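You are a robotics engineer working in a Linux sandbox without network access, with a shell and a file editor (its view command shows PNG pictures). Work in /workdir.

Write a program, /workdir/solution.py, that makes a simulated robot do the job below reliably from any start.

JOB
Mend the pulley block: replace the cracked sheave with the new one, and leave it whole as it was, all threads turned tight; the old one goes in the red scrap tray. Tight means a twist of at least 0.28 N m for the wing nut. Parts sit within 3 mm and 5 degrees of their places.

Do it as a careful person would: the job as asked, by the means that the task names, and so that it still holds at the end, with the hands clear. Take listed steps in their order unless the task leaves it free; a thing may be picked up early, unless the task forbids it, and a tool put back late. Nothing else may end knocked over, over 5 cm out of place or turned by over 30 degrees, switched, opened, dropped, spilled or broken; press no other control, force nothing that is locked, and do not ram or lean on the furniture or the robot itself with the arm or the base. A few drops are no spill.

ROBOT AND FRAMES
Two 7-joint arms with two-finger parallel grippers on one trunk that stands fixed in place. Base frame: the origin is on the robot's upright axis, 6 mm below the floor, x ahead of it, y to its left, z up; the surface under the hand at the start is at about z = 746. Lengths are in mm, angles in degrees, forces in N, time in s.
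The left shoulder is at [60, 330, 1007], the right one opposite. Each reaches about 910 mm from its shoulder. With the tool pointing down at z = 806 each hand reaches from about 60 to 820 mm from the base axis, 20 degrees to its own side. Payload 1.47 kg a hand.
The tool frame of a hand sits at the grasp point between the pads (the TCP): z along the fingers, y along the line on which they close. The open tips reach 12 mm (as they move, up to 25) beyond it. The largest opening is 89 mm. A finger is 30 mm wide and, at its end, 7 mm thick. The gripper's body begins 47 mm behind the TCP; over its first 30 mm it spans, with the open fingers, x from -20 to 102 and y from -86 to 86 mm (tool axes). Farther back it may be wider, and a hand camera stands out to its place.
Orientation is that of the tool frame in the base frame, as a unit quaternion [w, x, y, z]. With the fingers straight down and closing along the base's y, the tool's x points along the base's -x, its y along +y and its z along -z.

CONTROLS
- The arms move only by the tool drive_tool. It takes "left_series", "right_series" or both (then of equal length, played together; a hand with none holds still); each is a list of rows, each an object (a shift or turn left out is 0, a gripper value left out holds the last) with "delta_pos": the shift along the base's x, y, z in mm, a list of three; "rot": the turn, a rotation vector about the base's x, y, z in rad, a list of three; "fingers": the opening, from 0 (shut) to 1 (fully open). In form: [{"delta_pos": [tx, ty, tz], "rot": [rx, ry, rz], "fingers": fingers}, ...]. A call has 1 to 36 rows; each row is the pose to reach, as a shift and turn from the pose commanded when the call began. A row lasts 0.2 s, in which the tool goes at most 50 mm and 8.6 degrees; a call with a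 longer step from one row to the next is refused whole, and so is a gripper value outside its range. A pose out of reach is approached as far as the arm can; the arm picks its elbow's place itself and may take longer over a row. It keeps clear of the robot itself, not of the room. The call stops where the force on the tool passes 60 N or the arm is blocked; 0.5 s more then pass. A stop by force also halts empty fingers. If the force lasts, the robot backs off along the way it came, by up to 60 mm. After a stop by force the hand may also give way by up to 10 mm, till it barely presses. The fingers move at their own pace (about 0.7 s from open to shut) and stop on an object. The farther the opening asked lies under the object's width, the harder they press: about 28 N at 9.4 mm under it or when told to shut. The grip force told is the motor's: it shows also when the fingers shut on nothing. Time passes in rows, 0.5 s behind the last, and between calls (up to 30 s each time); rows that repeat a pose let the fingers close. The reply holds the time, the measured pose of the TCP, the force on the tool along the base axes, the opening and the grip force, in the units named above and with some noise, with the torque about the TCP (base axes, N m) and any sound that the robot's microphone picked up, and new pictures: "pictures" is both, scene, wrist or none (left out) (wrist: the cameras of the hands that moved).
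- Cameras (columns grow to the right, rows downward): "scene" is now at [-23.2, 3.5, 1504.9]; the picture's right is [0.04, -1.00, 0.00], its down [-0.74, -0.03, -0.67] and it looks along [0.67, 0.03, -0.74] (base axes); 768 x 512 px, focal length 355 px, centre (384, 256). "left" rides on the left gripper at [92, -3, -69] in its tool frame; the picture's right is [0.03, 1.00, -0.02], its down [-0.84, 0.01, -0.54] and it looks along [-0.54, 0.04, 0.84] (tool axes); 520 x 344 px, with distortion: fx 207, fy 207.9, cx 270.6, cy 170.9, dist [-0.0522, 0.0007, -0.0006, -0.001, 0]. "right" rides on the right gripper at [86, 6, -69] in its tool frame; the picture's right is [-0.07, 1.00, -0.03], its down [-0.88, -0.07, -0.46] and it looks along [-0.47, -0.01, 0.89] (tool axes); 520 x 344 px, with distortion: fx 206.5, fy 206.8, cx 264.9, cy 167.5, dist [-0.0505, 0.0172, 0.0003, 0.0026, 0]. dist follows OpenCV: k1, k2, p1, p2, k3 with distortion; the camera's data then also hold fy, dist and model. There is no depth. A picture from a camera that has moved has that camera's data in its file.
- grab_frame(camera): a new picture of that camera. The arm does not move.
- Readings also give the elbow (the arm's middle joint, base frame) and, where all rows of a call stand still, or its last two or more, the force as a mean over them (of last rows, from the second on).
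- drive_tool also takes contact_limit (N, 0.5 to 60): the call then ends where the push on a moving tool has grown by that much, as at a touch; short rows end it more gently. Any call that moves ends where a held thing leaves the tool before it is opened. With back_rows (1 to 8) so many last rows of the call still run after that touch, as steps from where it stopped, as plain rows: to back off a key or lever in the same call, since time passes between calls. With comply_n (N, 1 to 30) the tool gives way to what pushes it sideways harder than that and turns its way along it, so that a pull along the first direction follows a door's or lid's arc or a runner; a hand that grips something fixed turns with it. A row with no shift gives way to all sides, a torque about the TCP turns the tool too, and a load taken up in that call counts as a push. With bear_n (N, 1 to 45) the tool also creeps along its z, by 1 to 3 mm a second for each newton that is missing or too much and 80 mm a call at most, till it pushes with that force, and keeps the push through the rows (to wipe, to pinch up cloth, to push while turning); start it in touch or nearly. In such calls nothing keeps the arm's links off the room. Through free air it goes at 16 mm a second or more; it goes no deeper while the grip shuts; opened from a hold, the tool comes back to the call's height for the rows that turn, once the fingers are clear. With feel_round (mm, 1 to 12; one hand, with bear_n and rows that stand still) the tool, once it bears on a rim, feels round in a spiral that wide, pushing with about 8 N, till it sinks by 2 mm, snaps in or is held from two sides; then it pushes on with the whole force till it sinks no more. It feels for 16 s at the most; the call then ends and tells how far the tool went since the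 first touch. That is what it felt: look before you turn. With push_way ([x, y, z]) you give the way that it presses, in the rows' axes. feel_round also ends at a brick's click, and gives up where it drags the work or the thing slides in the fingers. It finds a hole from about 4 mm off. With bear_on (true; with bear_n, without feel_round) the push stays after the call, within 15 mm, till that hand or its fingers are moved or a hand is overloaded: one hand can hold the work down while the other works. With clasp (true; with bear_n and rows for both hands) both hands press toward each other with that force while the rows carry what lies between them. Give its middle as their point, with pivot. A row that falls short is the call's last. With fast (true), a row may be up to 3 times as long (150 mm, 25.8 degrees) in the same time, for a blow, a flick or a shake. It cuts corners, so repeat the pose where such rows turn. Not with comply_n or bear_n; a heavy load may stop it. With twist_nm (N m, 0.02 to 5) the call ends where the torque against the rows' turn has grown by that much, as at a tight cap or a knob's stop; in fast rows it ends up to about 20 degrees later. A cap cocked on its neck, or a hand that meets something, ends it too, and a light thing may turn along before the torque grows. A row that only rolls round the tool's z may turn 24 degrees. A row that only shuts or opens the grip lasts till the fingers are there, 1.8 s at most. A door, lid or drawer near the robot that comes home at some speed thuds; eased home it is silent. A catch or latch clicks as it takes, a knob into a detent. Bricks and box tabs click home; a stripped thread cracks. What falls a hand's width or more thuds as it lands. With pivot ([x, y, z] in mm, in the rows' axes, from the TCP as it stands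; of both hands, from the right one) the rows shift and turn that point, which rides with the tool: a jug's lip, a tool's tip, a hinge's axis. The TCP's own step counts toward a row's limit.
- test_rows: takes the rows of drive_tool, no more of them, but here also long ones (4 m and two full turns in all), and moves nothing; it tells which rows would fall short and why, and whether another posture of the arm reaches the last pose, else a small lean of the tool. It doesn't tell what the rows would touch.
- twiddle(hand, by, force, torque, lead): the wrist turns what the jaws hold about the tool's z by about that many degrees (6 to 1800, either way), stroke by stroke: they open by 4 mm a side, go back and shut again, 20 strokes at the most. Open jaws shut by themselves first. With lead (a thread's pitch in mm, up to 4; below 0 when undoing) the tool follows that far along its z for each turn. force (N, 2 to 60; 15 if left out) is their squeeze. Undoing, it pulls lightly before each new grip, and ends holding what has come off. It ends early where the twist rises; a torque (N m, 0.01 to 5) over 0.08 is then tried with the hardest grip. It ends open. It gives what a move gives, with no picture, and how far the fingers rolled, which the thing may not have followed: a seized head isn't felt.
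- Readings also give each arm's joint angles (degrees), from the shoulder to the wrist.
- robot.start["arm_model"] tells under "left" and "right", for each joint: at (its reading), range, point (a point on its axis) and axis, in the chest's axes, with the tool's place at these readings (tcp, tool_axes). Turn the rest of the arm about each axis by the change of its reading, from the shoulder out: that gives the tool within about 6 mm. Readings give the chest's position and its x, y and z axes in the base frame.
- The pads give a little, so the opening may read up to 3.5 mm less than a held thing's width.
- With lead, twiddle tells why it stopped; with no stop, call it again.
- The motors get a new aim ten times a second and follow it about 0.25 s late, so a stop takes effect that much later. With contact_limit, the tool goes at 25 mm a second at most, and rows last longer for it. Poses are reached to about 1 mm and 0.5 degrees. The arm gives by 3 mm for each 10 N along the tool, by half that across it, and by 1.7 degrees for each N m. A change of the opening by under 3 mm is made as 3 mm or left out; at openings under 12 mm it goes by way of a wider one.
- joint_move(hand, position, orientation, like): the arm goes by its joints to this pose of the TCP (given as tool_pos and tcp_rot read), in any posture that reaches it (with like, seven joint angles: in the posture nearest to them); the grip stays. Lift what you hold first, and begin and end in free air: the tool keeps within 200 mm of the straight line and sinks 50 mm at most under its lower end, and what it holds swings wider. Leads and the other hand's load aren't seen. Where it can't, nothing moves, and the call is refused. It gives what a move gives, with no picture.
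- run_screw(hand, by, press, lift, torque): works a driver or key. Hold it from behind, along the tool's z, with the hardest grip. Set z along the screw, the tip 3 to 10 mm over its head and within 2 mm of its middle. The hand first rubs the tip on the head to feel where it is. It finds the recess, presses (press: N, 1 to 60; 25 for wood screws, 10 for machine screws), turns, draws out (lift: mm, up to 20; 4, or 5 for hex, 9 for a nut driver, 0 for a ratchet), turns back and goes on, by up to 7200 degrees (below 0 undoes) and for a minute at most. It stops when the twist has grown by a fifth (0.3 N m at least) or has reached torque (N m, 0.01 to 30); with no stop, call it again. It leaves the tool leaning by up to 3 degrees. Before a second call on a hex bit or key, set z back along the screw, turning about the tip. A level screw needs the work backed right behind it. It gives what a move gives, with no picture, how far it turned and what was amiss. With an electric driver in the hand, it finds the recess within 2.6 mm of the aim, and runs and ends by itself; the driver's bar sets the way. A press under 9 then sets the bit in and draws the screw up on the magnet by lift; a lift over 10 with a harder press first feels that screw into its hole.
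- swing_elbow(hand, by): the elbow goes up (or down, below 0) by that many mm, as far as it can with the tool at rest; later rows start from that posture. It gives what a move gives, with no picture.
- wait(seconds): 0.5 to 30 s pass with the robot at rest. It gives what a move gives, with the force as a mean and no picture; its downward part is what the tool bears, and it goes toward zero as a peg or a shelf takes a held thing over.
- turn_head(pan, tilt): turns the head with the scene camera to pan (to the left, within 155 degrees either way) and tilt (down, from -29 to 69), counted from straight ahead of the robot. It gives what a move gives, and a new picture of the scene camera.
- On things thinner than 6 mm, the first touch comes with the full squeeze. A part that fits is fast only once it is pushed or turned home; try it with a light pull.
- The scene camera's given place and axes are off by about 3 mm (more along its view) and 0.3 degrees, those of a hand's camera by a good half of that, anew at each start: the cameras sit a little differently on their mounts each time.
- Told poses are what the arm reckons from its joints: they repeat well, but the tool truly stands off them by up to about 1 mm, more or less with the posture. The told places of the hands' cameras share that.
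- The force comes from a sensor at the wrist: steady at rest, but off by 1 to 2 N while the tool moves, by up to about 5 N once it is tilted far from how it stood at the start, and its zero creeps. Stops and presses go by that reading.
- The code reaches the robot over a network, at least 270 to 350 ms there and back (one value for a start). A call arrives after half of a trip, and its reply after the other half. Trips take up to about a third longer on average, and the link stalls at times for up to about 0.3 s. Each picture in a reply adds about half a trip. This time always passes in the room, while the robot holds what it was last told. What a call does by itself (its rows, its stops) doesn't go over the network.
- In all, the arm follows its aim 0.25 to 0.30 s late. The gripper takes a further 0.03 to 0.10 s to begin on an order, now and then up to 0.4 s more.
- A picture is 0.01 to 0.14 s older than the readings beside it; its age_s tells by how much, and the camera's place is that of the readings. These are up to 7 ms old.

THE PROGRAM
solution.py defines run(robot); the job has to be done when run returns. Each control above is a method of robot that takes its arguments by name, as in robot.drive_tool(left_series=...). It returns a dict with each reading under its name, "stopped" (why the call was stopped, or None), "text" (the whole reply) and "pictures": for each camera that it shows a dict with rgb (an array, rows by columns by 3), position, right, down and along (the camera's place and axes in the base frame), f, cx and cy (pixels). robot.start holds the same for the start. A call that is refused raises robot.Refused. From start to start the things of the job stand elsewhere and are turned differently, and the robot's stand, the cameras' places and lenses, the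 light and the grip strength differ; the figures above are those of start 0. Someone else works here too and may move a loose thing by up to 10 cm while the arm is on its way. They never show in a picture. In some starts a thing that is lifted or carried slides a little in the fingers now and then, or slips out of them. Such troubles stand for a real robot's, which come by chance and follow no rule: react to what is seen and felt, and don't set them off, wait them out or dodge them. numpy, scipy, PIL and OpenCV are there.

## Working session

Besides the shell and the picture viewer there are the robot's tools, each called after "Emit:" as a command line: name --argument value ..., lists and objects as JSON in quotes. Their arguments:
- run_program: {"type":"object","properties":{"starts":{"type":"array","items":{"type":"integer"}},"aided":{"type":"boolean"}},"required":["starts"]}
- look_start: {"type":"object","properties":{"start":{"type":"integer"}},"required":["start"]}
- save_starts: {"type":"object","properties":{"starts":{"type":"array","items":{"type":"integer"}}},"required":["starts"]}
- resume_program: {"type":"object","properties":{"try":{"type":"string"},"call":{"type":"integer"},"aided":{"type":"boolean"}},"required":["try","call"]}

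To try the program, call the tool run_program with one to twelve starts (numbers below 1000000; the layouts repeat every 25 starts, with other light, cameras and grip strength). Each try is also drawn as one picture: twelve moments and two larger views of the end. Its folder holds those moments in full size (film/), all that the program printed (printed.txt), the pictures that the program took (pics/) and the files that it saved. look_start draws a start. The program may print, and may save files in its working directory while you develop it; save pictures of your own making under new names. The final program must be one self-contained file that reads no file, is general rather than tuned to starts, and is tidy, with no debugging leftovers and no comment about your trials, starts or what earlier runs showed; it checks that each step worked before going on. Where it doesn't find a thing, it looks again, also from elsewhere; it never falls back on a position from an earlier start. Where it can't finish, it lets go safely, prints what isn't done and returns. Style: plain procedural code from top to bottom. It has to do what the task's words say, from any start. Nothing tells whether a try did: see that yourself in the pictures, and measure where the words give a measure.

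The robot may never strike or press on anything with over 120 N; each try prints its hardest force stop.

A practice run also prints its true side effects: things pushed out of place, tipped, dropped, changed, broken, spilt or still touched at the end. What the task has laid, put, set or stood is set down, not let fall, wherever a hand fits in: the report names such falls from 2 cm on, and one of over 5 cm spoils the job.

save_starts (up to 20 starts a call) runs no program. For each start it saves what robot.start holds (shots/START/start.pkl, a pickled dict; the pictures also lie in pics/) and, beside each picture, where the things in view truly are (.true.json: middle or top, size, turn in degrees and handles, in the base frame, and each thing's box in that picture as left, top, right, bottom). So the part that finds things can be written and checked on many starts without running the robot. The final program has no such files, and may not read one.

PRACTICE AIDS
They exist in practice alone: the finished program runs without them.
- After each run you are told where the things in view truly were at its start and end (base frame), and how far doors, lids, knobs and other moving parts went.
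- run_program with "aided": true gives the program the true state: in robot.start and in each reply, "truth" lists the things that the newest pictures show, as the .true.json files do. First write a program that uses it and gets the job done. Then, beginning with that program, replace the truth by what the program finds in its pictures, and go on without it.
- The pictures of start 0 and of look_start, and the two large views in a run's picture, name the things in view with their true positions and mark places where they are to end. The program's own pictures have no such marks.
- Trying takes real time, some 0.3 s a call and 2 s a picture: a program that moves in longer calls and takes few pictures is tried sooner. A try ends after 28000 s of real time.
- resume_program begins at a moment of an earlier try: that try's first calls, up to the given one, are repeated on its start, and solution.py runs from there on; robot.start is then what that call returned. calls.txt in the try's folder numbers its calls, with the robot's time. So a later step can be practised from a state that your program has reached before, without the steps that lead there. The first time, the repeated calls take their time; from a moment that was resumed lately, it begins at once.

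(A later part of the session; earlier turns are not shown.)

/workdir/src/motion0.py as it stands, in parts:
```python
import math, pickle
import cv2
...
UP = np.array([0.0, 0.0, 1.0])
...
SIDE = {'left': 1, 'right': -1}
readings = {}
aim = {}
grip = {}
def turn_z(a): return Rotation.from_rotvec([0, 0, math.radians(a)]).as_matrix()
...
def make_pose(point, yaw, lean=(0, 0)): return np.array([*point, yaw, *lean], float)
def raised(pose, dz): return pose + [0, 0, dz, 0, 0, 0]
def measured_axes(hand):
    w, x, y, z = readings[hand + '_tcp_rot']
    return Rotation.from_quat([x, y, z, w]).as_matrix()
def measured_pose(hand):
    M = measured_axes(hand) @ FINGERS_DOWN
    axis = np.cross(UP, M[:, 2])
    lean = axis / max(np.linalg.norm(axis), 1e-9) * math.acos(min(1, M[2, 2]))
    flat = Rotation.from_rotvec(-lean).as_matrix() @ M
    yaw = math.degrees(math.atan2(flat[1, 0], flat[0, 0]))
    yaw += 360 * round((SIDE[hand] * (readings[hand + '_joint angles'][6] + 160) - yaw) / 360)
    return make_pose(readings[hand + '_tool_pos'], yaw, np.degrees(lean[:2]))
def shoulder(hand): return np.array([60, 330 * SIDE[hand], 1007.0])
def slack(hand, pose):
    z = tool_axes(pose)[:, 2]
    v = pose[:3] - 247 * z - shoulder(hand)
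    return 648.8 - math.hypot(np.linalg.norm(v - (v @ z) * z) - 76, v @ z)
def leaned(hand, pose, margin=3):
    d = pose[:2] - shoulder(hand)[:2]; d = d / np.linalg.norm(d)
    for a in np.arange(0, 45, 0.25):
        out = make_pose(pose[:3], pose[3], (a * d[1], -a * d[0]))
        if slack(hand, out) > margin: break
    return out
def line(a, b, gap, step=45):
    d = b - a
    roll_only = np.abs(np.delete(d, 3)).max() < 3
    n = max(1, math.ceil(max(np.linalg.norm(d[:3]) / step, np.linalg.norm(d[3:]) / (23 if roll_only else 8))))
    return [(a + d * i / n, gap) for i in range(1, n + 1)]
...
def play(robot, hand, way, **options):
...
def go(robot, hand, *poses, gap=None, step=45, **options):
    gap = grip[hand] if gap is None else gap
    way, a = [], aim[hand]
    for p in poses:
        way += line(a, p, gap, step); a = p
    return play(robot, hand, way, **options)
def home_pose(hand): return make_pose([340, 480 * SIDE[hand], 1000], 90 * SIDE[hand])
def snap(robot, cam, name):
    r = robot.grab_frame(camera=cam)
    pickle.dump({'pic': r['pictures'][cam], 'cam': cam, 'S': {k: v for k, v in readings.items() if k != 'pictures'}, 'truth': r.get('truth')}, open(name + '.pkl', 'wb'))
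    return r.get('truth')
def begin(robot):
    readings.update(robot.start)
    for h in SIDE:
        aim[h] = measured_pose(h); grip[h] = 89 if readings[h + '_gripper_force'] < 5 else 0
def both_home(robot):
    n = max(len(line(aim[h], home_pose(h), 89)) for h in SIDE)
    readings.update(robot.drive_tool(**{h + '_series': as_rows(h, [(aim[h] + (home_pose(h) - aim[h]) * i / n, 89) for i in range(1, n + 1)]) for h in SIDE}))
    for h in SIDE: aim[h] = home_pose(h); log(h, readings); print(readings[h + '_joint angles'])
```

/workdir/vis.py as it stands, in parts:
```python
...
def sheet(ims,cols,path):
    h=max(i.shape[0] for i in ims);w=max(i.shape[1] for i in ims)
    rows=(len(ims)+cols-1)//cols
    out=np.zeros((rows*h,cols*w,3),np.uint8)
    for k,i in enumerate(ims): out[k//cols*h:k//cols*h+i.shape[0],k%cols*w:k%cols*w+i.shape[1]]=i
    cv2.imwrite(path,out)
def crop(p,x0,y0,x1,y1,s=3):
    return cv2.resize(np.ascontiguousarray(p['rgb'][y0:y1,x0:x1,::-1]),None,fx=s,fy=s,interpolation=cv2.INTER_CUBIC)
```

Emit:
run_program --starts '[3,6,8,12,16,22,1,24]' --aided true

```text
start 3: the program ran to its end; ended at 20 s after 13 calls; force stops 0; side effects: none; picture: runs/009_start3/film.png
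truly, at the start (base frame, mm): new sheave middle [824.0, -205.0, 740.0], turned 158.0 degrees; middle cheek middle [696.0, -83.0, 790.0], turned -85.0 degrees; sheave middle [696.0, -83.0, 794.0], turned -85.0 degrees; top cheek middle [696.0, -83.0, 811.0], turned -85.0 degrees; wing nut middle [691.0, -26.0, 830.0], turned -85.0 degrees; wing nut middle [701.0, -140.0, 830.0], turned -85.0 degrees; cracked sheave middle [696.0, -83.0, 766.0], turned -85.0 degrees; red scrap tray inside top [775.0, 229.0, 735.0], turned -82.0 degrees; hook cheek middle [693.0, -45.0, 787.0], turned -85.0 degrees
truly, at the end (base frame, mm): new sheave middle [824.0, -205.0, 740.0], turned 158.0 degrees; middle cheek middle [696.0, -83.0, 790.0], turned -85.0 degrees; sheave middle [696.0, -83.0, 794.0], turned -85.0 degrees; top cheek middle [696.0, -83.0, 811.0], turned -85.0 degrees; wing nut middle [691.0, -26.0, 830.0], turned -85.0 degrees; wing nut middle [701.0, -140.0, 830.0], turned -85.0 degrees; cracked sheave middle [696.0, -83.0, 766.0], turned -85.0 degrees; red scrap tray inside top [775.0, 229.0, 735.0], turned -82.0 degrees; hook cheek middle [693.0, -45.0, 787.0], turned -85.0 degrees; leaflet middle [985.0, -66.0, 864.0], turned -87.0 degrees; red scrap tray middle [775.0, 229.0, 747.0], turned -82.0 degrees
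  l t3.2 [339.4 480.0 999.9 90.2 -0.1 0.2] e[-0.6 0.0 -0.1] g88.9/0 F[0.1 0.0 0.0] T[0.01 0.02 -0.01]
[16.2, -39.6, -35.2, 139.1, -22.2, 76.2, -96.5]
  r t3.2 [339.7 -480.4 1000.0 -90.0 0.2 0.2] e[-0.3 -0.4 0.0] g88.9/0 F[0.1 0.2 0.5] T[-0.02 0.01 -0.01]
[23.4, -43.0, -40.1, 138.6, -26.4, 78.5, -92.4]
[]
  r t8.6 [700.9 -140.3 898.1 -85.2 -0.1 0.2] e[-0.1 -0.3 0.1] g88.9/0 F[-0.5 0.4 0.6] T[-0.08 -0.08 0.01]
  r t10.9 [701.0 -139.9 897.8 -175.1 0.2 0.0] e[0.0 0.1 -0.2] g88.9/0 F[-0.2 0.1 0.5] T[-0.02 -0.02 -0.01]
  r t13.0 [700.6 -139.8 897.2 -265.2 0.2 0.0] e[-0.4 0.2 -0.8] g88.9/0 F[-0.3 0.6 0.1] T[-0.09 -0.05 0.00]
  r t15.3 [702.0 -140.2 859.7 -265.1 0.2 -0.1] e[1.0 -0.2 1.7] g52.6/0 F[0.3 0.1 1.1] T[0.00 0.04 -0.02]
  r t19.1 [701.7 -140.5 857.9 -84.9 0.0 0.0] e[0.7 -0.5 -0.1] g52.6/0 F[-0.1 0.0 0.3] T[0.01 -0.01 -0.01]

start 6: the program ran to its end; ended at 20 s after 13 calls; force stops 0; side effects: none; picture: runs/009_start6/film.png
truly, at the start (base frame, mm): new sheave middle [707.0, -281.0, 742.0], turned -81.0 degrees; middle cheek middle [711.0, -89.0, 792.0], turned -98.0 degrees; sheave middle [711.0, -89.0, 796.0], turned -98.0 degrees; top cheek middle [711.0, -89.0, 813.0], turned -98.0 degrees; wing nut middle [719.0, -33.0, 832.0], turned -98.0 degrees; wing nut middle [704.0, -146.0, 832.0], turned -98.0 degrees; cracked sheave middle [711.0, -89.0, 768.0], turned -98.0 degrees; red scrap tray inside top [716.0, 218.0, 738.0], turned -87.0 degrees; hook cheek middle [716.0, -51.0, 789.0], turned -98.0 degrees
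truly, at the end (base frame, mm): new sheave middle [707.0, -281.0, 742.0], turned -81.0 degrees; middle cheek middle [711.0, -89.0, 792.0], turned -98.0 degrees; sheave middle [711.0, -89.0, 796.0], turned -98.0 degrees; top cheek middle [711.0, -89.0, 813.0], turned -98.0 degrees; wing nut middle [719.0, -33.0, 832.0], turned -98.0 degrees; wing nut middle [704.0, -146.0, 832.0], turned -98.0 degrees; cracked sheave middle [711.0, -89.0, 768.0], turned -98.0 degrees; red scrap tray inside top [716.0, 218.0, 738.0], turned -87.0 degrees; hook cheek middle [716.0, -51.0, 789.0], turned -98.0 degrees; leaflet middle [949.0, -134.0, 867.0], turned -109.0 degrees; red scrap tray middle [716.0, 218.0, 749.0], turned -87.0 degrees
  l t3.1 [340.1 479.9 999.8 90.0 0.1 0.1] e[0.1 -0.1 -0.2] g88.8/0 F[0.4 0.0 0.3] T[0.01 0.06 0.01]
[22.7, -42.7, -39.5, 138.7, -26.1, 78.1, -92.7]
  r t3.1 [340.0 -480.1 1000.2 -89.8 0.2 -0.1] e[0.0 -0.1 0.2] g88.8/0 F[-0.3 -0.2 -0.1] T[0.02 -0.04 -0.01]
[23.2, -43.2, -39.9, 138.7, -26.4, 78.3, -92.5]
[]
  r t8.7 [704.7 -145.7 900.1 -98.0 -0.1 0.1] e[0.7 0.3 0.1] g88.8/0 F[0.1 -0.2 0.2] T[0.04 0.00 0.00]
  r t11.1 [704.1 -145.6 900.5 -188.1 0.0 0.1] e[0.1 0.4 0.5] g88.8/0 F[-0.2 -0.1 0.0] T[0.01 -0.02 0.00]
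  r t13.4 [704.1 -146.1 900.5 -278.0 0.1 -0.1] e[0.1 -0.1 0.5] g88.8/0 F[0.0 0.0 0.1] T[0.00 -0.01 0.01]
  r t15.7 [703.9 -146.4 860.1 -278.0 -0.0 -0.2] e[-0.1 -0.4 0.1] g52.8/0 F[-0.2 -0.1 0.0] T[0.03 -0.03 0.01]
  r t18.9 [704.3 -145.6 859.7 -97.9 -0.2 -0.1] e[0.3 0.4 -0.3] g52.8/0 F[0.1 0.3 0.0] T[-0.04 0.00 0.01]

start 8: the program ran to its end; ended at 17 s after 13 calls; force stops 0; side effects: none; picture: runs/009_start8/film.png
truly, at the start (base frame, mm): new sheave middle [759.0, -238.0, 744.0], turned 20.0 degrees; middle cheek middle [690.0, -109.0, 794.0], turned -94.0 degrees; sheave middle [690.0, -109.0, 798.0], turned -94.0 degrees; top cheek middle [690.0, -109.0, 815.0], turned -94.0 degrees; wing nut middle [694.0, -52.0, 834.0], turned -94.0 degrees; wing nut middle [685.0, -165.0, 834.0], turned -94.0 degrees; cracked sheave middle [690.0, -109.0, 770.0], turned -94.0 degrees; red scrap tray inside top [767.0, 153.0, 740.0], turned -104.0 degrees; hook cheek middle [693.0, -70.0, 791.0], turned -94.0 degrees
truly, at the end (base frame, mm): new sheave middle [759.0, -238.0, 744.0], turned 20.0 degrees; middle cheek middle [690.0, -109.0, 794.0], turned -94.0 degrees; sheave middle [690.0, -109.0, 798.0], turned -94.0 degrees; top cheek middle [690.0, -109.0, 815.0], turned -94.0 degrees; wing nut middle [694.0, -52.0, 834.0], turned -94.0 degrees; wing nut middle [685.0, -165.0, 834.0], turned -94.0 degrees; cracked sheave middle [690.0, -109.0, 770.0], turned -94.0 degrees; red scrap tray inside top [767.0, 153.0, 740.0], turned -104.0 degrees; hook cheek middle [693.0, -70.0, 791.0], turned -94.0 degrees; leaflet middle [980.0, -50.0, 869.0], turned -85.0 degrees; red scrap tray middle [767.0, 153.0, 751.0], turned -104.0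 degrees
  l t3.1 [339.4 480.9 999.3 90.0 -0.2 -0.1] e[-0.6 0.9 -0.7] g88.8/0 F[0.5 0.2 0.4] T[-0.01 0.07 0.01]
[-0.1, -34.4, -23.3, 140.0, -13.2, 72.7, -105.7]
  r t3.1 [339.8 -479.8 999.6 -90.1 0.2 -0.1] e[-0.2 0.2 -0.4] g88.8/0 F[0.0 0.2 -0.1] T[-0.03 0.01 0.01]
[32.6, -49.2, -45.3, 138.1, -32.7, 82.5, -85.9]
[]
  r t8.2 [685.4 -164.6 901.3 -93.8 -0.2 0.0] e[0.4 0.4 -0.7] g88.8/0 F[0.1 0.0 0.1] T[-0.01 -0.01 0.00]
  r t10.2 [685.1 -164.7 902.4 -184.4 -0.2 0.0] e[0.1 0.3 0.4] g88.8/0 F[0.0 0.2 0.3] T[-0.04 0.01 0.01]
  r t12.2 [684.6 -164.7 901.5 -274.3 -0.2 0.1] e[-0.4 0.3 -0.5] g88.8/0 F[-0.2 -0.2 0.0] T[0.02 -0.01 0.00]
  r t13.7 [684.5 -165.2 861.6 -274.0 -0.2 0.1] e[-0.5 -0.2 -0.4] g52.8/0 F[0.0 -0.1 -0.1] T[0.01 0.02 0.00]
  r t16.6 [685.1 -163.9 861.9 -93.5 0.0 0.2] e[0.1 1.1 -0.1] g52.8/0 F[-0.3 -0.1 -0.1] T[0.01 -0.04 0.00]

start 12: the program ran to its end; ended at 21 s after 13 calls; force stops 0; side effects: none; picture: runs/009_start12/film.png
truly, at the start (base frame, mm): new sheave middle [641.0, -318.0, 757.0], turned 176.0 degrees; middle cheek middle [681.0, 26.0, 807.0], turned -86.0 degrees; sheave middle [681.0, 26.0, 811.0], turned -86.0 degrees; top cheek middle [681.0, 26.0, 828.0], turned -86.0 degrees; wing nut middle [677.0, 83.0, 847.0], turned -86.0 degrees; wing nut middle [685.0, -31.0, 847.0], turned -86.0 degrees; cracked sheave middle [681.0, 26.0, 783.0], turned -86.0 degrees; red scrap tray inside top [858.0, 265.0, 753.0], turned -105.0 degrees; hook cheek middle [678.0, 64.0, 804.0], turned -86.0 degrees
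truly, at the end (base frame, mm): new sheave middle [641.0, -318.0, 757.0], turned 176.0 degrees; middle cheek middle [681.0, 26.0, 807.0], turned -86.0 degrees; sheave middle [681.0, 26.0, 811.0], turned -86.0 degrees; top cheek middle [681.0, 26.0, 828.0], turned -86.0 degrees; wing nut middle [677.0, 83.0, 847.0], turned -86.0 degrees; wing nut middle [685.0, -31.0, 847.0], turned -86.0 degrees; cracked sheave middle [681.0, 26.0, 783.0], turned -86.0 degrees; red scrap tray inside top [858.0, 265.0, 753.0], turned -105.0 degrees; hook cheek middle [678.0, 64.0, 804.0], turned -86.0 degrees; red scrap tray middle [858.0, 265.0, 764.0], turned -105.0 degrees; leaflet middle [932.0, -76.0, 882.0], turned -97.0 degrees
  l t3.1 [339.6 480.3 999.4 90.1 -0.4 -0.1] e[-0.4 0.3 -0.6] g88.7/0 F[0.1 0.0 0.3] T[-0.01 0.01 0.00]
[26.3, -45.1, -42.0, 138.6, -28.4, 79.5, -90.4]
  r t3.1 [339.3 -481.2 999.8 -90.1 -0.1 -0.1] e[-0.7 -1.2 -0.2] g88.7/0 F[0.1 -0.2 0.1] T[0.03 0.00 0.00]
[20.2, -41.8, -38.0, 139.2, -24.9, 77.1, -94.1]
[]
  l t8.4 [677.3 83.4 915.1 94.0 0.2 0.0] e[0.3 0.4 0.1] g88.7/0 F[-0.1 0.7 0.2] T[-0.10 -0.03 -0.02]
  l t10.6 [677.4 82.9 914.8 184.1 -0.1 -0.1] e[0.4 -0.1 -0.2] g88.7/0 F[0.1 0.5 0.0] T[-0.07 0.02 0.00]
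  l t13.8 [677.0 83.7 915.0 274.0 0.0 0.0] e[0.0 0.7 0.0] g88.7/0 F[0.1 0.2 0.0] T[-0.03 0.02 0.00]
  l t16.7 [677.6 82.7 874.8 274.0 0.0 0.0] e[0.6 -0.3 -0.2] g52.7/0 F[0.0 0.4 -0.3] T[-0.06 0.01 0.00]
  l t19.8 [677.6 83.0 875.2 93.9 -0.2 -0.0] e[0.6 0.0 0.2] g52.7/0 F[0.0 0.3 0.2] T[-0.04 0.00 0.00]

start 16: the program ran to its end; ended at 18 s after 13 calls; force stops 0; side effects: none; picture: runs/009_start16/film.png
truly, at the start (base frame, mm): new sheave middle [568.0, -270.0, 747.0], turned 105.0 degrees; middle cheek middle [718.0, -184.0, 797.0], turned -104.0 degrees; sheave middle [718.0, -184.0, 801.0], turned -104.0 degrees; top cheek middle [718.0, -184.0, 818.0], turned -104.0 degrees; wing nut middle [732.0, -128.0, 837.0], turned -104.0 degrees; wing nut middle [704.0, -239.0, 837.0], turned -104.0 degrees; cracked sheave middle [718.0, -184.0, 773.0], turned -104.0 degrees; red scrap tray inside top [756.0, 113.0, 743.0], turned -119.0 degrees; red scrap tray middle [756.0, 113.0, 754.0], turned -119.0 degrees
truly, at the end (base frame, mm): new sheave middle [568.0, -270.0, 747.0], turned 105.0 degrees; middle cheek middle [718.0, -184.0, 797.0], turned -104.0 degrees; sheave middle [718.0, -184.0, 801.0], turned -104.0 degrees; top cheek middle [718.0, -184.0, 818.0], turned -104.0 degrees; wing nut middle [732.0, -128.0, 837.0], turned -104.0 degrees; wing nut middle [704.0, -239.0, 837.0], turned -104.0 degrees; cracked sheave middle [718.0, -184.0, 773.0], turned -104.0 degrees; red scrap tray inside top [756.0, 113.0, 743.0], turned -119.0 degrees; hook cheek middle [728.0, -146.0, 794.0], turned -104.0 degrees; leaflet middle [992.0, -166.0, 872.0], turned -106.0 degrees; red scrap tray middle [756.0, 113.0, 754.0],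 turned -119.0 degrees
  l t3.3 [339.5 480.6 1000.2 90.3 -0.2 -0.1] e[-0.5 0.6 0.2] g88.7/0 F[0.0 -0.1 -0.1] T[0.04 -0.02 0.02]
[-4.3, -33.6, -19.8, 140.0, -11.1, 72.3, -107.3]
  r t3.3 [339.6 -480.5 999.9 -90.1 0.2 0.2] e[-0.4 -0.5 -0.1] g88.7/0 F[0.0 0.0 0.5] T[-0.01 0.01 0.00]
[24.6, -43.7, -40.8, 138.4, -27.2, 79.0, -91.6]
[]
  r t8.2 [704.8 -239.2 905.4 -104.2 0.0 0.2] e[0.8 -0.2 0.4] g88.7/0 F[0.4 -0.5 0.6] T[0.06 0.06 -0.01]
  r t10.3 [704.0 -238.9 905.5 -194.1 -0.0 -0.2] e[0.0 0.1 0.5] g88.7/0 F[0.0 -0.1 0.4] T[0.00 -0.02 -0.01]
  r t12.5 [703.9 -238.7 905.1 -284.1 0.1 -0.1] e[-0.1 0.3 0.1] g88.7/0 F[0.1 0.3 -0.1] T[-0.04 0.02 -0.02]
  r t14.2 [704.0 -238.9 864.6 -283.8 -0.0 -0.2] e[0.0 0.1 -0.4] g52.7/0 F[0.0 0.3 0.1] T[-0.05 0.00 -0.01]
  r t17.1 [704.1 -238.4 864.9 -103.9 -0.2 0.0] e[0.1 0.6 -0.1] g52.7/0 F[0.0 0.3 0.4] T[-0.03 0.00 -0.01]

start 22: the program ran to its end; ended at 19 s after 13 calls; force stops 0; side effects: none; picture: runs/009_start22/film.png
truly, at the start (base frame, mm): new sheave middle [551.0, -121.0, 744.0], turned 102.0 degrees; middle cheek middle [635.0, 67.0, 794.0], turned -90.0 degrees; sheave middle [635.0, 67.0, 798.0], turned -90.0 degrees; top cheek middle [635.0, 67.0, 815.0], turned -90.0 degrees; wing nut middle [635.0, 124.0, 834.0], turned -90.0 degrees; wing nut middle [635.0, 10.0, 834.0], turned -90.0 degrees; cracked sheave middle [635.0, 67.0, 770.0], turned -90.0 degrees; red scrap tray inside top [840.0, 287.0, 740.0], turned -100.0 degrees; hook cheek middle [635.0, 106.0, 791.0], turned -90.0 degrees
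truly, at the end (base frame, mm): new sheave middle [551.0, -121.0, 744.0], turned 102.0 degrees; middle cheek middle [635.0, 67.0, 794.0], turned -90.0 degrees; sheave middle [635.0, 67.0, 798.0], turned -90.0 degrees; top cheek middle [635.0, 67.0, 815.0], turned -90.0 degrees; wing nut middle [635.0, 124.0, 834.0], turned -90.0 degrees; wing nut middle [635.0, 10.0, 834.0], turned -90.0 degrees; red scrap tray inside top [840.0, 287.0, 740.0], turned -100.0 degrees; hook cheek middle [635.0, 106.0, 791.0], turned -90.0 degrees; leaflet middle [856.0, -37.0, 869.0], turned -88.0 degrees; red scrap tray middle [840.0, 287.0, 751.0], turned -100.0 degrees
  l t3.3 [339.7 480.2 999.6 90.2 0.0 -0.2] e[-0.3 0.2 -0.4] g89.0/0 F[0.4 -0.2 -0.4] T[0.03 0.06 0.00]
[-2.7, -33.9, -20.9, 140.1, -12.0, 72.4, -106.5]
  r t3.3 [339.1 -480.9 999.4 -90.0 0.0 0.2] e[-0.9 -0.9 -0.6] g89.0/0 F[-0.4 -0.4 -0.5] T[0.03 -0.05 0.00]
[4.0, -35.4, -26.3, 139.8, -15.6, 73.4, -103.3]
[]
  l t8.6 [634.4 123.2 901.7 90.0 0.0 0.2] e[-0.6 -0.8 -0.3] g89.0/0 F[-0.1 0.3 -0.3] T[-0.04 -0.01 -0.01]
  l t10.9 [635.1 124.4 902.3 180.3 -0.2 0.1] e[0.1 0.4 0.3] g89.0/0 F[0.1 -0.3 -0.1] T[0.04 0.02 0.00]
  l t13.3 [635.4 124.0 902.5 270.2 0.2 0.0] e[0.4 0.0 0.5] g89.0/0 F[0.4 -0.4 -0.2] T[0.06 0.06 -0.01]
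  l t15.6 [635.3 123.7 862.0 270.0 0.2 0.0] e[0.3 -0.3 0.0] g52.8/0 F[0.1 -0.2 -0.2] T[0.04 0.02 0.00]
  l t18.7 [634.9 123.5 862.3 89.9 0.2 0.2] e[-0.1 -0.5 0.3] g52.8/0 F[0.2 -0.2 -0.2] T[0.02 0.04 0.00]

start 1: the program ran to its end; ended at 18 s after 13 calls; force stops 0; side effects: none; picture: runs/009_start1/film.png
truly, at the start (base frame, mm): new sheave middle [611.0, -74.0, 755.0], turned 33.0 degrees; middle cheek middle [712.0, 80.0, 805.0], turned -81.0 degrees; sheave middle [712.0, 80.0, 809.0], turned -81.0 degrees; top cheek middle [712.0, 80.0, 826.0], turned -81.0 degrees; wing nut middle [703.0, 137.0, 845.0], turned -81.0 degrees; wing nut middle [721.0, 24.0, 845.0], turned -81.0 degrees; cracked sheave middle [712.0, 80.0, 781.0], turned -81.0 degrees; red scrap tray inside top [676.0, 379.0, 751.0], turned -55.0 degrees
truly, at the end (base frame, mm): new sheave middle [611.0, -74.0, 755.0], turned 33.0 degrees; middle cheek middle [712.0, 80.0, 805.0], turned -81.0 degrees; sheave middle [712.0, 80.0, 809.0], turned -81.0 degrees; top cheek middle [712.0, 80.0, 826.0], turned -81.0 degrees; wing nut middle [703.0, 137.0, 845.0], turned -81.0 degrees; wing nut middle [721.0, 24.0, 845.0], turned -81.0 degrees; cracked sheave middle [712.0, 80.0, 781.0], turned -81.0 degrees; red scrap tray inside top [676.0, 379.0, 751.0], turned -55.0 degrees; hook cheek middle [706.0, 118.0, 802.0], turned -81.0 degrees; red scrap tray middle [676.0, 379.0, 762.0], turned -55.0 degrees; leaflet middle [985.0, 258.0, 880.0], turned -79.0 degrees
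  l t3.1 [339.8 480.7 999.8 90.0 -0.1 -0.1] e[-0.2 0.7 -0.2] g88.7/0 F[-0.5 0.0 -0.2] T[0.01 -0.06 0.00]
[20.8, -42.1, -38.4, 139.0, -25.1, 77.4, -93.9]
  r t3.1 [340.0 -480.7 1000.2 -90.2 0.2 -0.2] e[0.0 -0.7 0.2] g88.7/0 F[0.0 -0.2 -0.2] T[0.02 -0.01 -0.01]
[12.1, -38.1, -32.5, 139.4, -19.8, 74.9, -98.9]
[]
  l t8.4 [703.3 136.7 912.5 99.1 0.4 0.3] e[0.3 -0.3 -0.5] g88.7/0 F[0.4 -0.1 0.3] T[0.00 0.04 -0.01]
  l t10.7 [702.8 136.5 913.1 189.1 -0.1 -0.1] e[-0.2 -0.5 0.1] g88.7/0 F[-0.1 0.3 0.0] T[-0.05 -0.01 0.00]
  l t12.8 [703.2 137.0 912.8 279.4 -0.1 -0.1] e[0.2 0.0 -0.2] g88.7/0 F[0.0 -0.1 -0.4] T[0.01 0.00 0.00]
  l t14.5 [703.2 136.7 872.3 279.2 -0.1 -0.1] e[0.2 -0.3 -0.7] g52.7/0 F[-0.2 0.1 -0.2] T[0.00 -0.02 -0.01]
  l t17.4 [702.8 135.4 872.7 98.6 0.3 -0.2] e[-0.2 -1.6 -0.3] g52.7/0 F[-0.1 -0.4 -0.3] T[0.06 0.00 0.00]

start 24: the program ran to its end; ended at 19 s after 13 calls; force stops 0; side effects: none; picture: runs/009_start24/film.png
truly, at the start (base frame, mm): new sheave middle [604.0, -65.0, 739.0], turned 66.0 degrees; middle cheek middle [735.0, -125.0, 789.0], turned -83.0 degrees; sheave middle [735.0, -125.0, 793.0], turned -83.0 degrees; top cheek middle [735.0, -125.0, 810.0], turned -83.0 degrees; wing nut middle [728.0, -69.0, 829.0], turned -83.0 degrees; wing nut middle [741.0, -182.0, 829.0], turned -83.0 degrees; cracked sheave middle [735.0, -125.0, 765.0], turned -83.0 degrees; red scrap tray inside top [703.0, 179.0, 735.0], turned -38.0 degrees; red scrap tray middle [703.0, 179.0, 746.0], turned -38.0 degrees
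truly, at the end (base frame, mm): new sheave middle [604.0, -65.0, 739.0], turned 66.0 degrees; middle cheek middle [735.0, -125.0, 789.0], turned -83.0 degrees; sheave middle [735.0, -125.0, 793.0], turned -83.0 degrees; top cheek middle [735.0, -125.0, 810.0], turned -83.0 degrees; wing nut middle [728.0, -69.0, 829.0], turned -83.0 degrees; wing nut middle [741.0, -182.0, 829.0], turned -83.0 degrees; cracked sheave middle [735.0, -125.0, 765.0], turned -83.0 degrees; red scrap tray inside top [703.0, 179.0, 735.0], turned -38.0 degrees; hook cheek middle [730.0, -87.0, 786.0], turned -83.0 degrees; leaflet middle [939.0, -171.0, 864.0], turned -89.0 degrees; red scrap tray middle [703.0, 179.0, 746.0], turned -38.0 degrees
  l t3.3 [339.2 480.3 999.6 90.2 0.0 0.0] e[-0.8 0.3 -0.4] g88.8/0 F[0.2 0.0 0.0] T[0.01 0.02 0.00]
[14.0, -38.9, -33.6, 139.4, -21.1, 75.5, -97.7]
  r t3.3 [340.0 -480.4 1000.5 -90.2 -0.2 0.0] e[0.0 -0.4 0.5] g88.8/0 F[-0.3 0.2 0.1] T[-0.03 -0.03 0.01]
[39.8, -54.8, -48.3, 137.2, -37.9, 87.0, -80.5]
[]
  r t8.8 [740.5 -181.6 897.3 -82.9 0.0 -0.2] e[-0.5 0.4 0.3] g88.8/0 F[-0.1 0.1 -0.4] T[0.01 -0.02 0.00]
  r t11.2 [741.4 -182.2 897.6 -173.2 0.1 0.1] e[0.4 -0.2 0.6] g88.8/0 F[-0.4 -0.2 -0.3] T[0.04 -0.06 0.00]
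  r t13.4 [741.2 -182.0 897.2 -263.1 -0.2 -0.0] e[0.2 0.0 0.2] g88.8/0 F[-0.4 0.2 -0.3] T[-0.03 -0.04 0.00]
  r t15.5 [741.2 -182.1 857.3 -262.8 -0.1 0.1] e[0.2 -0.1 0.3] g52.9/0 F[-0.3 0.1 -0.3] T[0.00 -0.04 0.01]
  r t18.7 [740.4 -182.0 857.1 -83.0 0.0 0.0] e[-0.6 0.0 0.1] g52.9/0 F[-0.7 -0.2 -0.6] T[0.04 -0.08 0.01]
```

```bash
cd /workdir; ls -ld --time-style=full-iso runs/009*/scene.pkl runs/009*/d90.pkl | awk '{print $7,$9}' | sort; python3 -c "
from vis import *
import glob
ims=[]
for d in sorted(glob.glob('runs/009*')):
    p=pickle.load(open(d+'/scene.pkl','rb'))['pic']
    i=crop(p,184,90,584,330,1.25); cv2.putText(i,d[9:],(5,15),0,.5,(0,255,255)); ims.append(i)
for d in sorted(glob.glob('runs/009*')):
    p=pickle.load(open(d+'/c180.pkl','rb'))['pic']
    ims.append(crop(p,10,30,510,330,1))
sheet(ims,4,'mine/v4.png')
"
```

```text
03:44:04.083456772 runs/009_start8/scene.pkl
03:44:04.261303012 runs/009_start22/scene.pkl
03:44:04.353260396 runs/009_start24/scene.pkl
03:44:04.648815558 runs/009_start12/scene.pkl
03:44:11.877523518 runs/009_start8/d90.pkl
03:44:13.076910656 runs/009_start24/d90.pkl
03:44:13.126104113 runs/009_start22/d90.pkl
03:44:14.025456950 runs/009_start12/d90.pkl
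03:44:16.678587471 runs/009_start16/scene.pkl
03:44:16.791099665 runs/009_start6/scene.pkl
03:44:16.862333420 runs/009_start3/scene.pkl
03:44:20.003698543 runs/009_start1/scene.pkl
03:44:24.567632921 runs/009_start16/d90.pkl
03:44:25.605277449 runs/009_start6/d90.pkl
03:44:25.782495369 runs/009_start3/d90.pkl
03:44:30.106445511 runs/009_start1/d90.pkl
```

View /workdir/mine/v4.png

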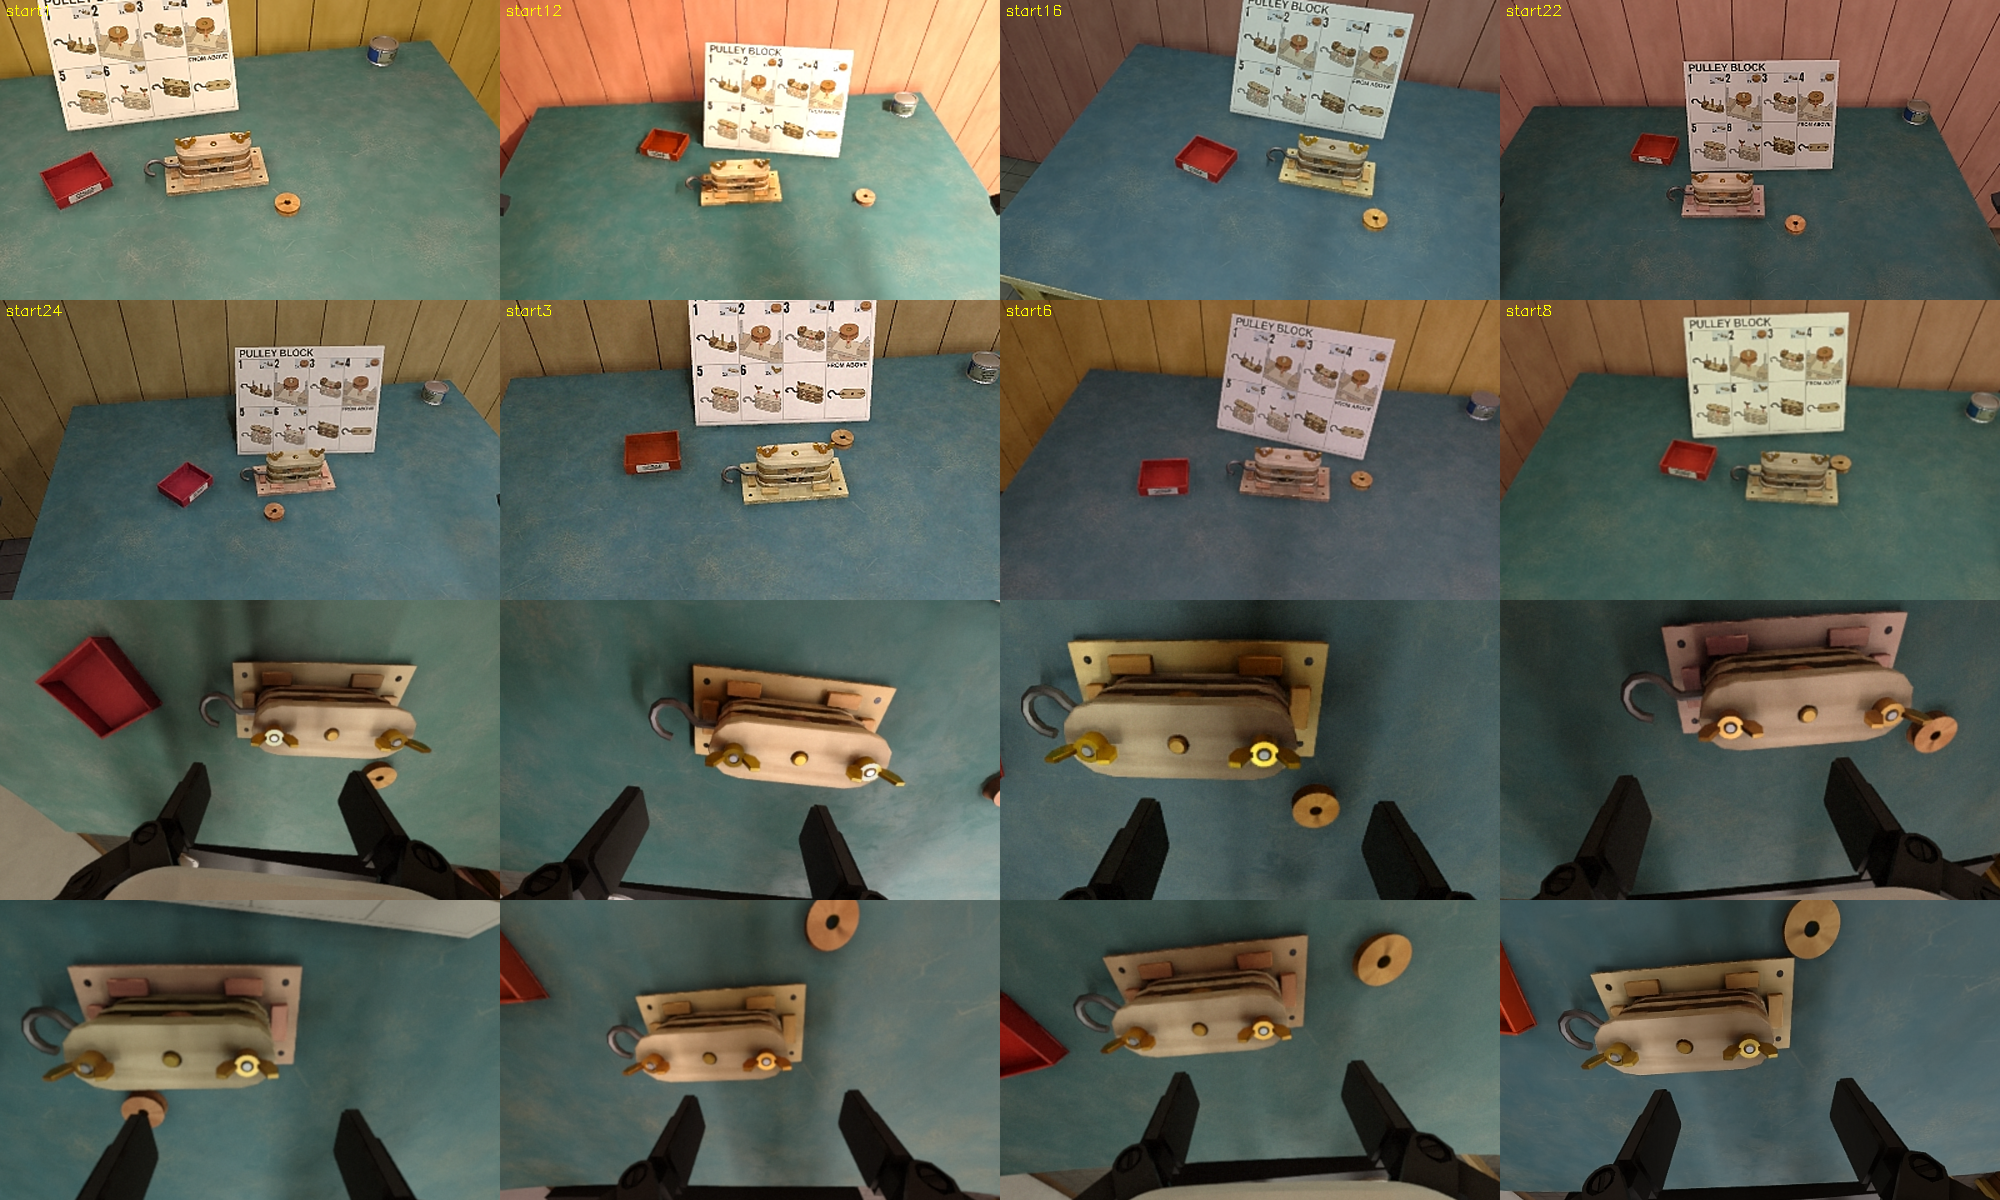

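```bash
cd /workdir && sed -i 's/^import math, pickle/import math, pickle, builtins\ndef print(*a):\n    with open("log.txt", "a") as f: builtins.print(*a, file=f)/' src/motion0.py && cat src/motion0.py > solution.py; cat >> solution.py <<'EOF'
G = {'n': 0}
def tip(gap): return 12 + math.sqrt(55 ** 2 - (35.465 - (88.8 - gap) / 2) ** 2) - 42.04
KIND = {'wing nut': (4, 14.5, 12), 'top cheek': (58, 3, 7), 'middle cheek': (58, 2.5, 14), 'sheave': (50, 2.5, 8), 'new sheave': (50, 2.5, 8), 'cracked sheave': (50, 2.5, 8)}
def see(robot, h, name, near, tag):
    G['n'] += 1
    T = snap(robot, h, f"{G['n']:02d}_{name.split()[0]}_{tag}")
    T = [t for t in T if t['name'] == name]
    if not T:
        print('NOT SEEN', name, tag); return None
    t = min(T, key=lambda t: np.linalg.norm(np.array(t['centre']) - near[:3]))
    c = np.array(t['centre']) - KIND[name][2] * UP
    print(G['n'], tag, name, c, t['yaw'], 'tilt', t['tilt'], 'in hand', np.round(measured_axes(h).T @ (c - readings[h + '_tool_pos']), 1))
    return c, t['yaw']
def lower(robot, h, pose, limit=5):
    return go(robot, h, raised(pose, -4), step=3, contact_limit=limit)
def fold(y, mid): return y + 180 * round((mid - y) / 180)
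def take(robot, h, name, c, yaw, lean=None):
    w, tz, _ = KIND[name]
    dz = tz + tip(w)
    g = 53 if w < 10 else w + 18
    p = make_pose(c + dz * UP, yaw)
    hov = max(p[2] + 45, G['table'] + (125 if np.linalg.norm(c[:2] - G['c'][:2]) < 50 else 0))
    if lean is not None: p[4:] = lean; p[2] += 15 * math.sin(math.radians(np.linalg.norm(lean)))
    go(robot, h, raised(aim[h], max(0, G['table'] + 135 - aim[h][2])), leaned(h, raised(p, G['table'] + 135 - p[2])), raised(p, hov - p[2]), gap=89)
    for k in range(3):
        s = see(robot, h, name, c, 'hover')
        if s is None: break
        moved = np.linalg.norm(s[0] - c) > 2.5
        if not moved: break
        print('MOVED', name, c, s)
        c = s[0]; p[:2] = c[:2]
        if 'sheave' not in name: p[3] = fold(s[1], yaw)
        go(robot, h, raised(p, hov - p[2]))
    go(robot, h, raised(p, 25), gap=g)
    go(robot, h, p, step=5, contact_limit=6)
    see(robot, h, name, c, 'around')
    go(robot, h, aim[h], gap=0)
    see(robot, h, name, c, 'gripped')
    if abs(readings[h + '_finger_gap'] - w) > 4: raise RuntimeError('bad grip ' + name)
    return dz
def lift(robot, h, name, dz):
    go(robot, h, raised(aim[h], dz), step=10)
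    s = see(robot, h, name, aim[h], 'lifted')
    if readings[h + '_finger_gap'] < 2: raise RuntimeError('lost ' + name)
def park(robot, h, name, xy, z=0, dyaw=0, lean=False):
    w, tz, _ = KIND[name]
    p = aim[h].copy(); p[:2] = xy; p[3] += dyaw
    p[4:] = turn_z(dyaw)[:2, :2] @ p[4:]
    zz = G['table'] + z + tz + tip(w) + 15 * math.sin(math.radians(np.linalg.norm(p[4:])))
    go(robot, h, p, raised(p, zz + 12 - p[2]))
    see(robot, h, name, aim[h], 'carried')
    if readings[h + '_finger_gap'] < 2: raise RuntimeError('lost ' + name)
    lower(robot, h, raised(p, zz - p[2]))
    go(robot, h, aim[h], gap=w + 14)
    go(robot, h, raised(aim[h], 45))
    s = see(robot, h, name, aim[h], 'parked')
    return np.array([*xy, G['table']]), aim[h][3]
def seat(robot, h, name, z, yaw):
    w, tz, _ = KIND[name]
    dz = tz + tip(w)
    p = make_pose([*G['c'][:2], G['table'] + 104 + dz], yaw)
    lift(robot, h, name, 30)
    go(robot, h, raised(aim[h], p[2] - aim[h][2]), p)
    s = see(robot, h, name, aim[h], 'over')
    if readings[h + '_finger_gap'] < 2: raise RuntimeError('lost ' + name)
    if s is not None and np.linalg.norm(s[0][:2] - G['c'][:2]) > 1.5:
        p[:2] += G['c'][:2] - s[0][:2]; print('CORRECT'); go(robot, h, p)
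    end = raised(p, z - 104)
    lower(robot, h, end, 6)
    if aim[h][2] > end[2] + 2:
        print('FEEL')
        play(robot, h, [(aim[h], 0)] * 3, bear_n=10, feel_round=4); aim[h] = measured_pose(h)
        lower(robot, h, raised(aim[h], end[2] - aim[h][2]), 8)
    see(robot, h, name, aim[h], 'down')
    if aim[h][2] > end[2] + 3: raise RuntimeError('not seated ' + name)
    go(robot, h, aim[h], gap=w + 14)
    go(robot, h, p)
    see(robot, h, name, aim[h], 'seated')
SLOT = 8
def unscrew(robot, h, n, y0):
    a = leaned(h, make_pose(n + 52 * UP, y0)); a = raised(a, -13)
    H = np.array([0, 0, 0.625, 180, 0, 0]); B = np.array([0, 0, 0, -180, 0, 0])
    go(robot, h, raised(aim[h], max(0, G['table'] + 150 - aim[h][2])), leaned(h, raised(a, 28)), a, gap=53)
    see(robot, h, 'wing nut', n, 'onstud')
    for i in range(16):
        g = SLOT if i < 10 else 0
        way = []
        if i: way += [(a - B, grip[h])] * (grip[h] == 0) + [(a - B, 53)] + line(a - B, a, 53)
        way += [(a, g)] + line(a, a + H, g)
        if not g: way += [(raised(a + H, 1.5), 0)]
        if play(robot, h, way): raise RuntimeError('stop in stroke')
        a = a + H + B
        if not g and readings[h + '_force'][2] > -2:
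            go(robot, h, raised(aim[h], 2), raised(aim[h], 2))
            if readings[h + '_force'][2] > -2: break
    print('OFF after', i + 1)
    lift(robot, h, 'wing nut', 8)
def screw(robot, h, n, y0):
    a = leaned(h, make_pose(n + 52 * UP, y0 + 180)); a = raised(a, 20)
    H = -np.array([0, 0, 0.625, 180, 0, 0]); B = np.array([0, 0, 0, 180, 0, 0])
    lift(robot, h, 'wing nut', 30)
    go(robot, h, raised(aim[h], a[2] - aim[h][2]), leaned(h, a))
    see(robot, h, 'wing nut', aim[h], 'over')
    if readings[h + '_finger_gap'] < 2: raise RuntimeError('lost nut')
    go(robot, h, raised(a, -17))
    go(robot, h, raised(a, -29), step=1, contact_limit=7)
    see(robot, h, 'wing nut', aim[h], 'down')
    a[2] = n[2] + 45.5
    for i in range(15):
        g = SLOT if 2 <= i else 0
        way = []
        if i: way += [(a - B, grip[h])] * (grip[h] == 0) + [(a - B, 53)] + line(a - B, a, 53)
        if i == 1: a[2] += 1
        if i < 11:
            stop = play(robot, h, way + [(a, g)] + line(a, a + H, g))
        else:
            play(robot, h, way + [(a, g)])
            stop = play(robot, h, [(a + H * k / 30, g) for k in range(1, 31)], twist_nm=0.15)
        if i == 0:
            play(robot, h, [(raised(a + H, 3), 0)] * 2)
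            if readings[h + '_force'][2] > -1.5: raise RuntimeError('not engaged')
        a = a + H + B
        if stop: break
    print('TIGHT in', i + 1)
    for k in range(12):
        t = readings[h + '_torque'][2]
        if t > 0.4: break
        p = aim[h] - [0, 0, 0, np.clip((0.44 - t) / 0.02, 2, 12), 0, 0]
        go(robot, h, p, p)
    see(robot, h, 'wing nut', n, 'tight')
    go(robot, h, aim[h], gap=53)
    go(robot, h, leaned(h, raised(aim[h], 30)))
def away(robot, h):
    if np.abs(aim[h] - home_pose(h)).max() > 5:
        go(robot, h, leaned(h, raised(aim[h], max(0, G['table'] + 150 - aim[h][2]))), home_pose(h))
OTHER = {'left': 'right', 'right': 'left'}
def job(robot):
    begin(robot)
    both_home(robot)
    robot.turn_head(pan=0, tilt=50)
    T = snap(robot, 'scene', 'scene')
    by = {t['name']: t for t in T}
    nuts = sorted([t for t in T if t['name'] == 'wing nut'], key=lambda t: t['centre'][1])
    c = np.mean([t['centre'] for t in nuts] + [np.add(by['top cheek']['centre'], [0, 0, 19])], 0) - 12 * UP
    G['c'] = c; G['table'] = c[2] - 86
    yaw = nuts[0]['yaw'] + 90
    W = max(SIDE, key=lambda h: slack(h, make_pose(c, 0)))
    new = np.array(by['new sheave']['centre']) - 8 * UP
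    tray = np.array(by['red scrap tray inside']['top'])
    spots = [np.array([x, y]) for x in (490, 365) for y in (0, 160, -160, 300, -300) if np.linalg.norm(new[:2] - [x, y]) > 115]
    N = []
    for t in nuts:
        n = np.array(t['centre']) - 12 * UP
        h = max(SIDE, key=lambda h: slack(h, make_pose(n, 0)))
        y0 = yaw + (90 if h == 'left' else -270)
        away(robot, OTHER[h])
        unscrew(robot, h, n, y0)
        k = max(range(len(spots)), key=lambda k: spots[k][1] * SIDE[h])
        N.append((h, n, y0, park(robot, h, 'wing nut', spots.pop(k))))
    away(robot, OTHER[W])
    wy = yaw + 90 * SIDE[W]
    P = []
    for name, z in [('top cheek', 72), ('sheave', 54), ('middle cheek', 44), ('cracked sheave', 26)]:
        take(robot, W, name, np.array([*c[:2], G['table'] + z]), wy)
        lift(robot, W, name, 104 - z)
        k = max(range(min(len(spots), 4 - len(P))), key=lambda k: spots[k][1] * SIDE[W])
        P.append((name, z, park(robot, W, name, spots.pop(k))))
    away(robot, W); snap(robot, 'scene', 'scene2')
    h = 'left'
    az = math.degrees(math.atan2(*(tray - shoulder(h))[1::-1]))
    lean = leaned(h, make_pose(tray + 70 * UP, 0))[4:]
    take(robot, h, 'cracked sheave', P[3][2][0], az + 180, lean)
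    lift(robot, h, 'cracked sheave', 120)
    p = aim[h].copy(); p[:2] = [520, max(tray[1], 330)]
    go(robot, h, p, raised(p, -70))
    park(robot, h, 'cracked sheave', tray[:2], 3.5)
    go(robot, h, p)
    away(robot, h)
    if slack(W, make_pose(new + 70 * UP, 0)) < 5:
        h = 'right'
        az = math.degrees(math.atan2(*(new - shoulder(h))[1::-1]))
        take(robot, h, 'new sheave', new, az - 180, leaned(h, make_pose(new + 150 * UP, 0))[4:])
        lift(robot, h, 'new sheave', 120)
        new = park(robot, h, 'new sheave', P[3][2][0][:2])[0]
    away(robot, OTHER[W])
    take(robot, W, 'new sheave', new, wy); seat(robot, W, 'new sheave', 26, wy)
    for name, z, (at, y) in P[2::-1]:
        take(robot, W, name, at, wy); seat(robot, W, name, z, wy)
    for h, n, y0, (at, y) in N:
        away(robot, OTHER[h])
        take(robot, h, 'wing nut', at, y)
        screw(robot, h, n, y0)
    away(robot, h)
    print('DONE')
def run(robot):
    try: job(robot)
    except RuntimeError as e:
        builtins.print('FAILED', e); print('FAILED', e)
        for h in SIDE: away(robot, h)
        print(snap(robot, 'scene', 'scene3'))
EOF
cp solution.py src/aided0.py
```

```text
(no output)
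```

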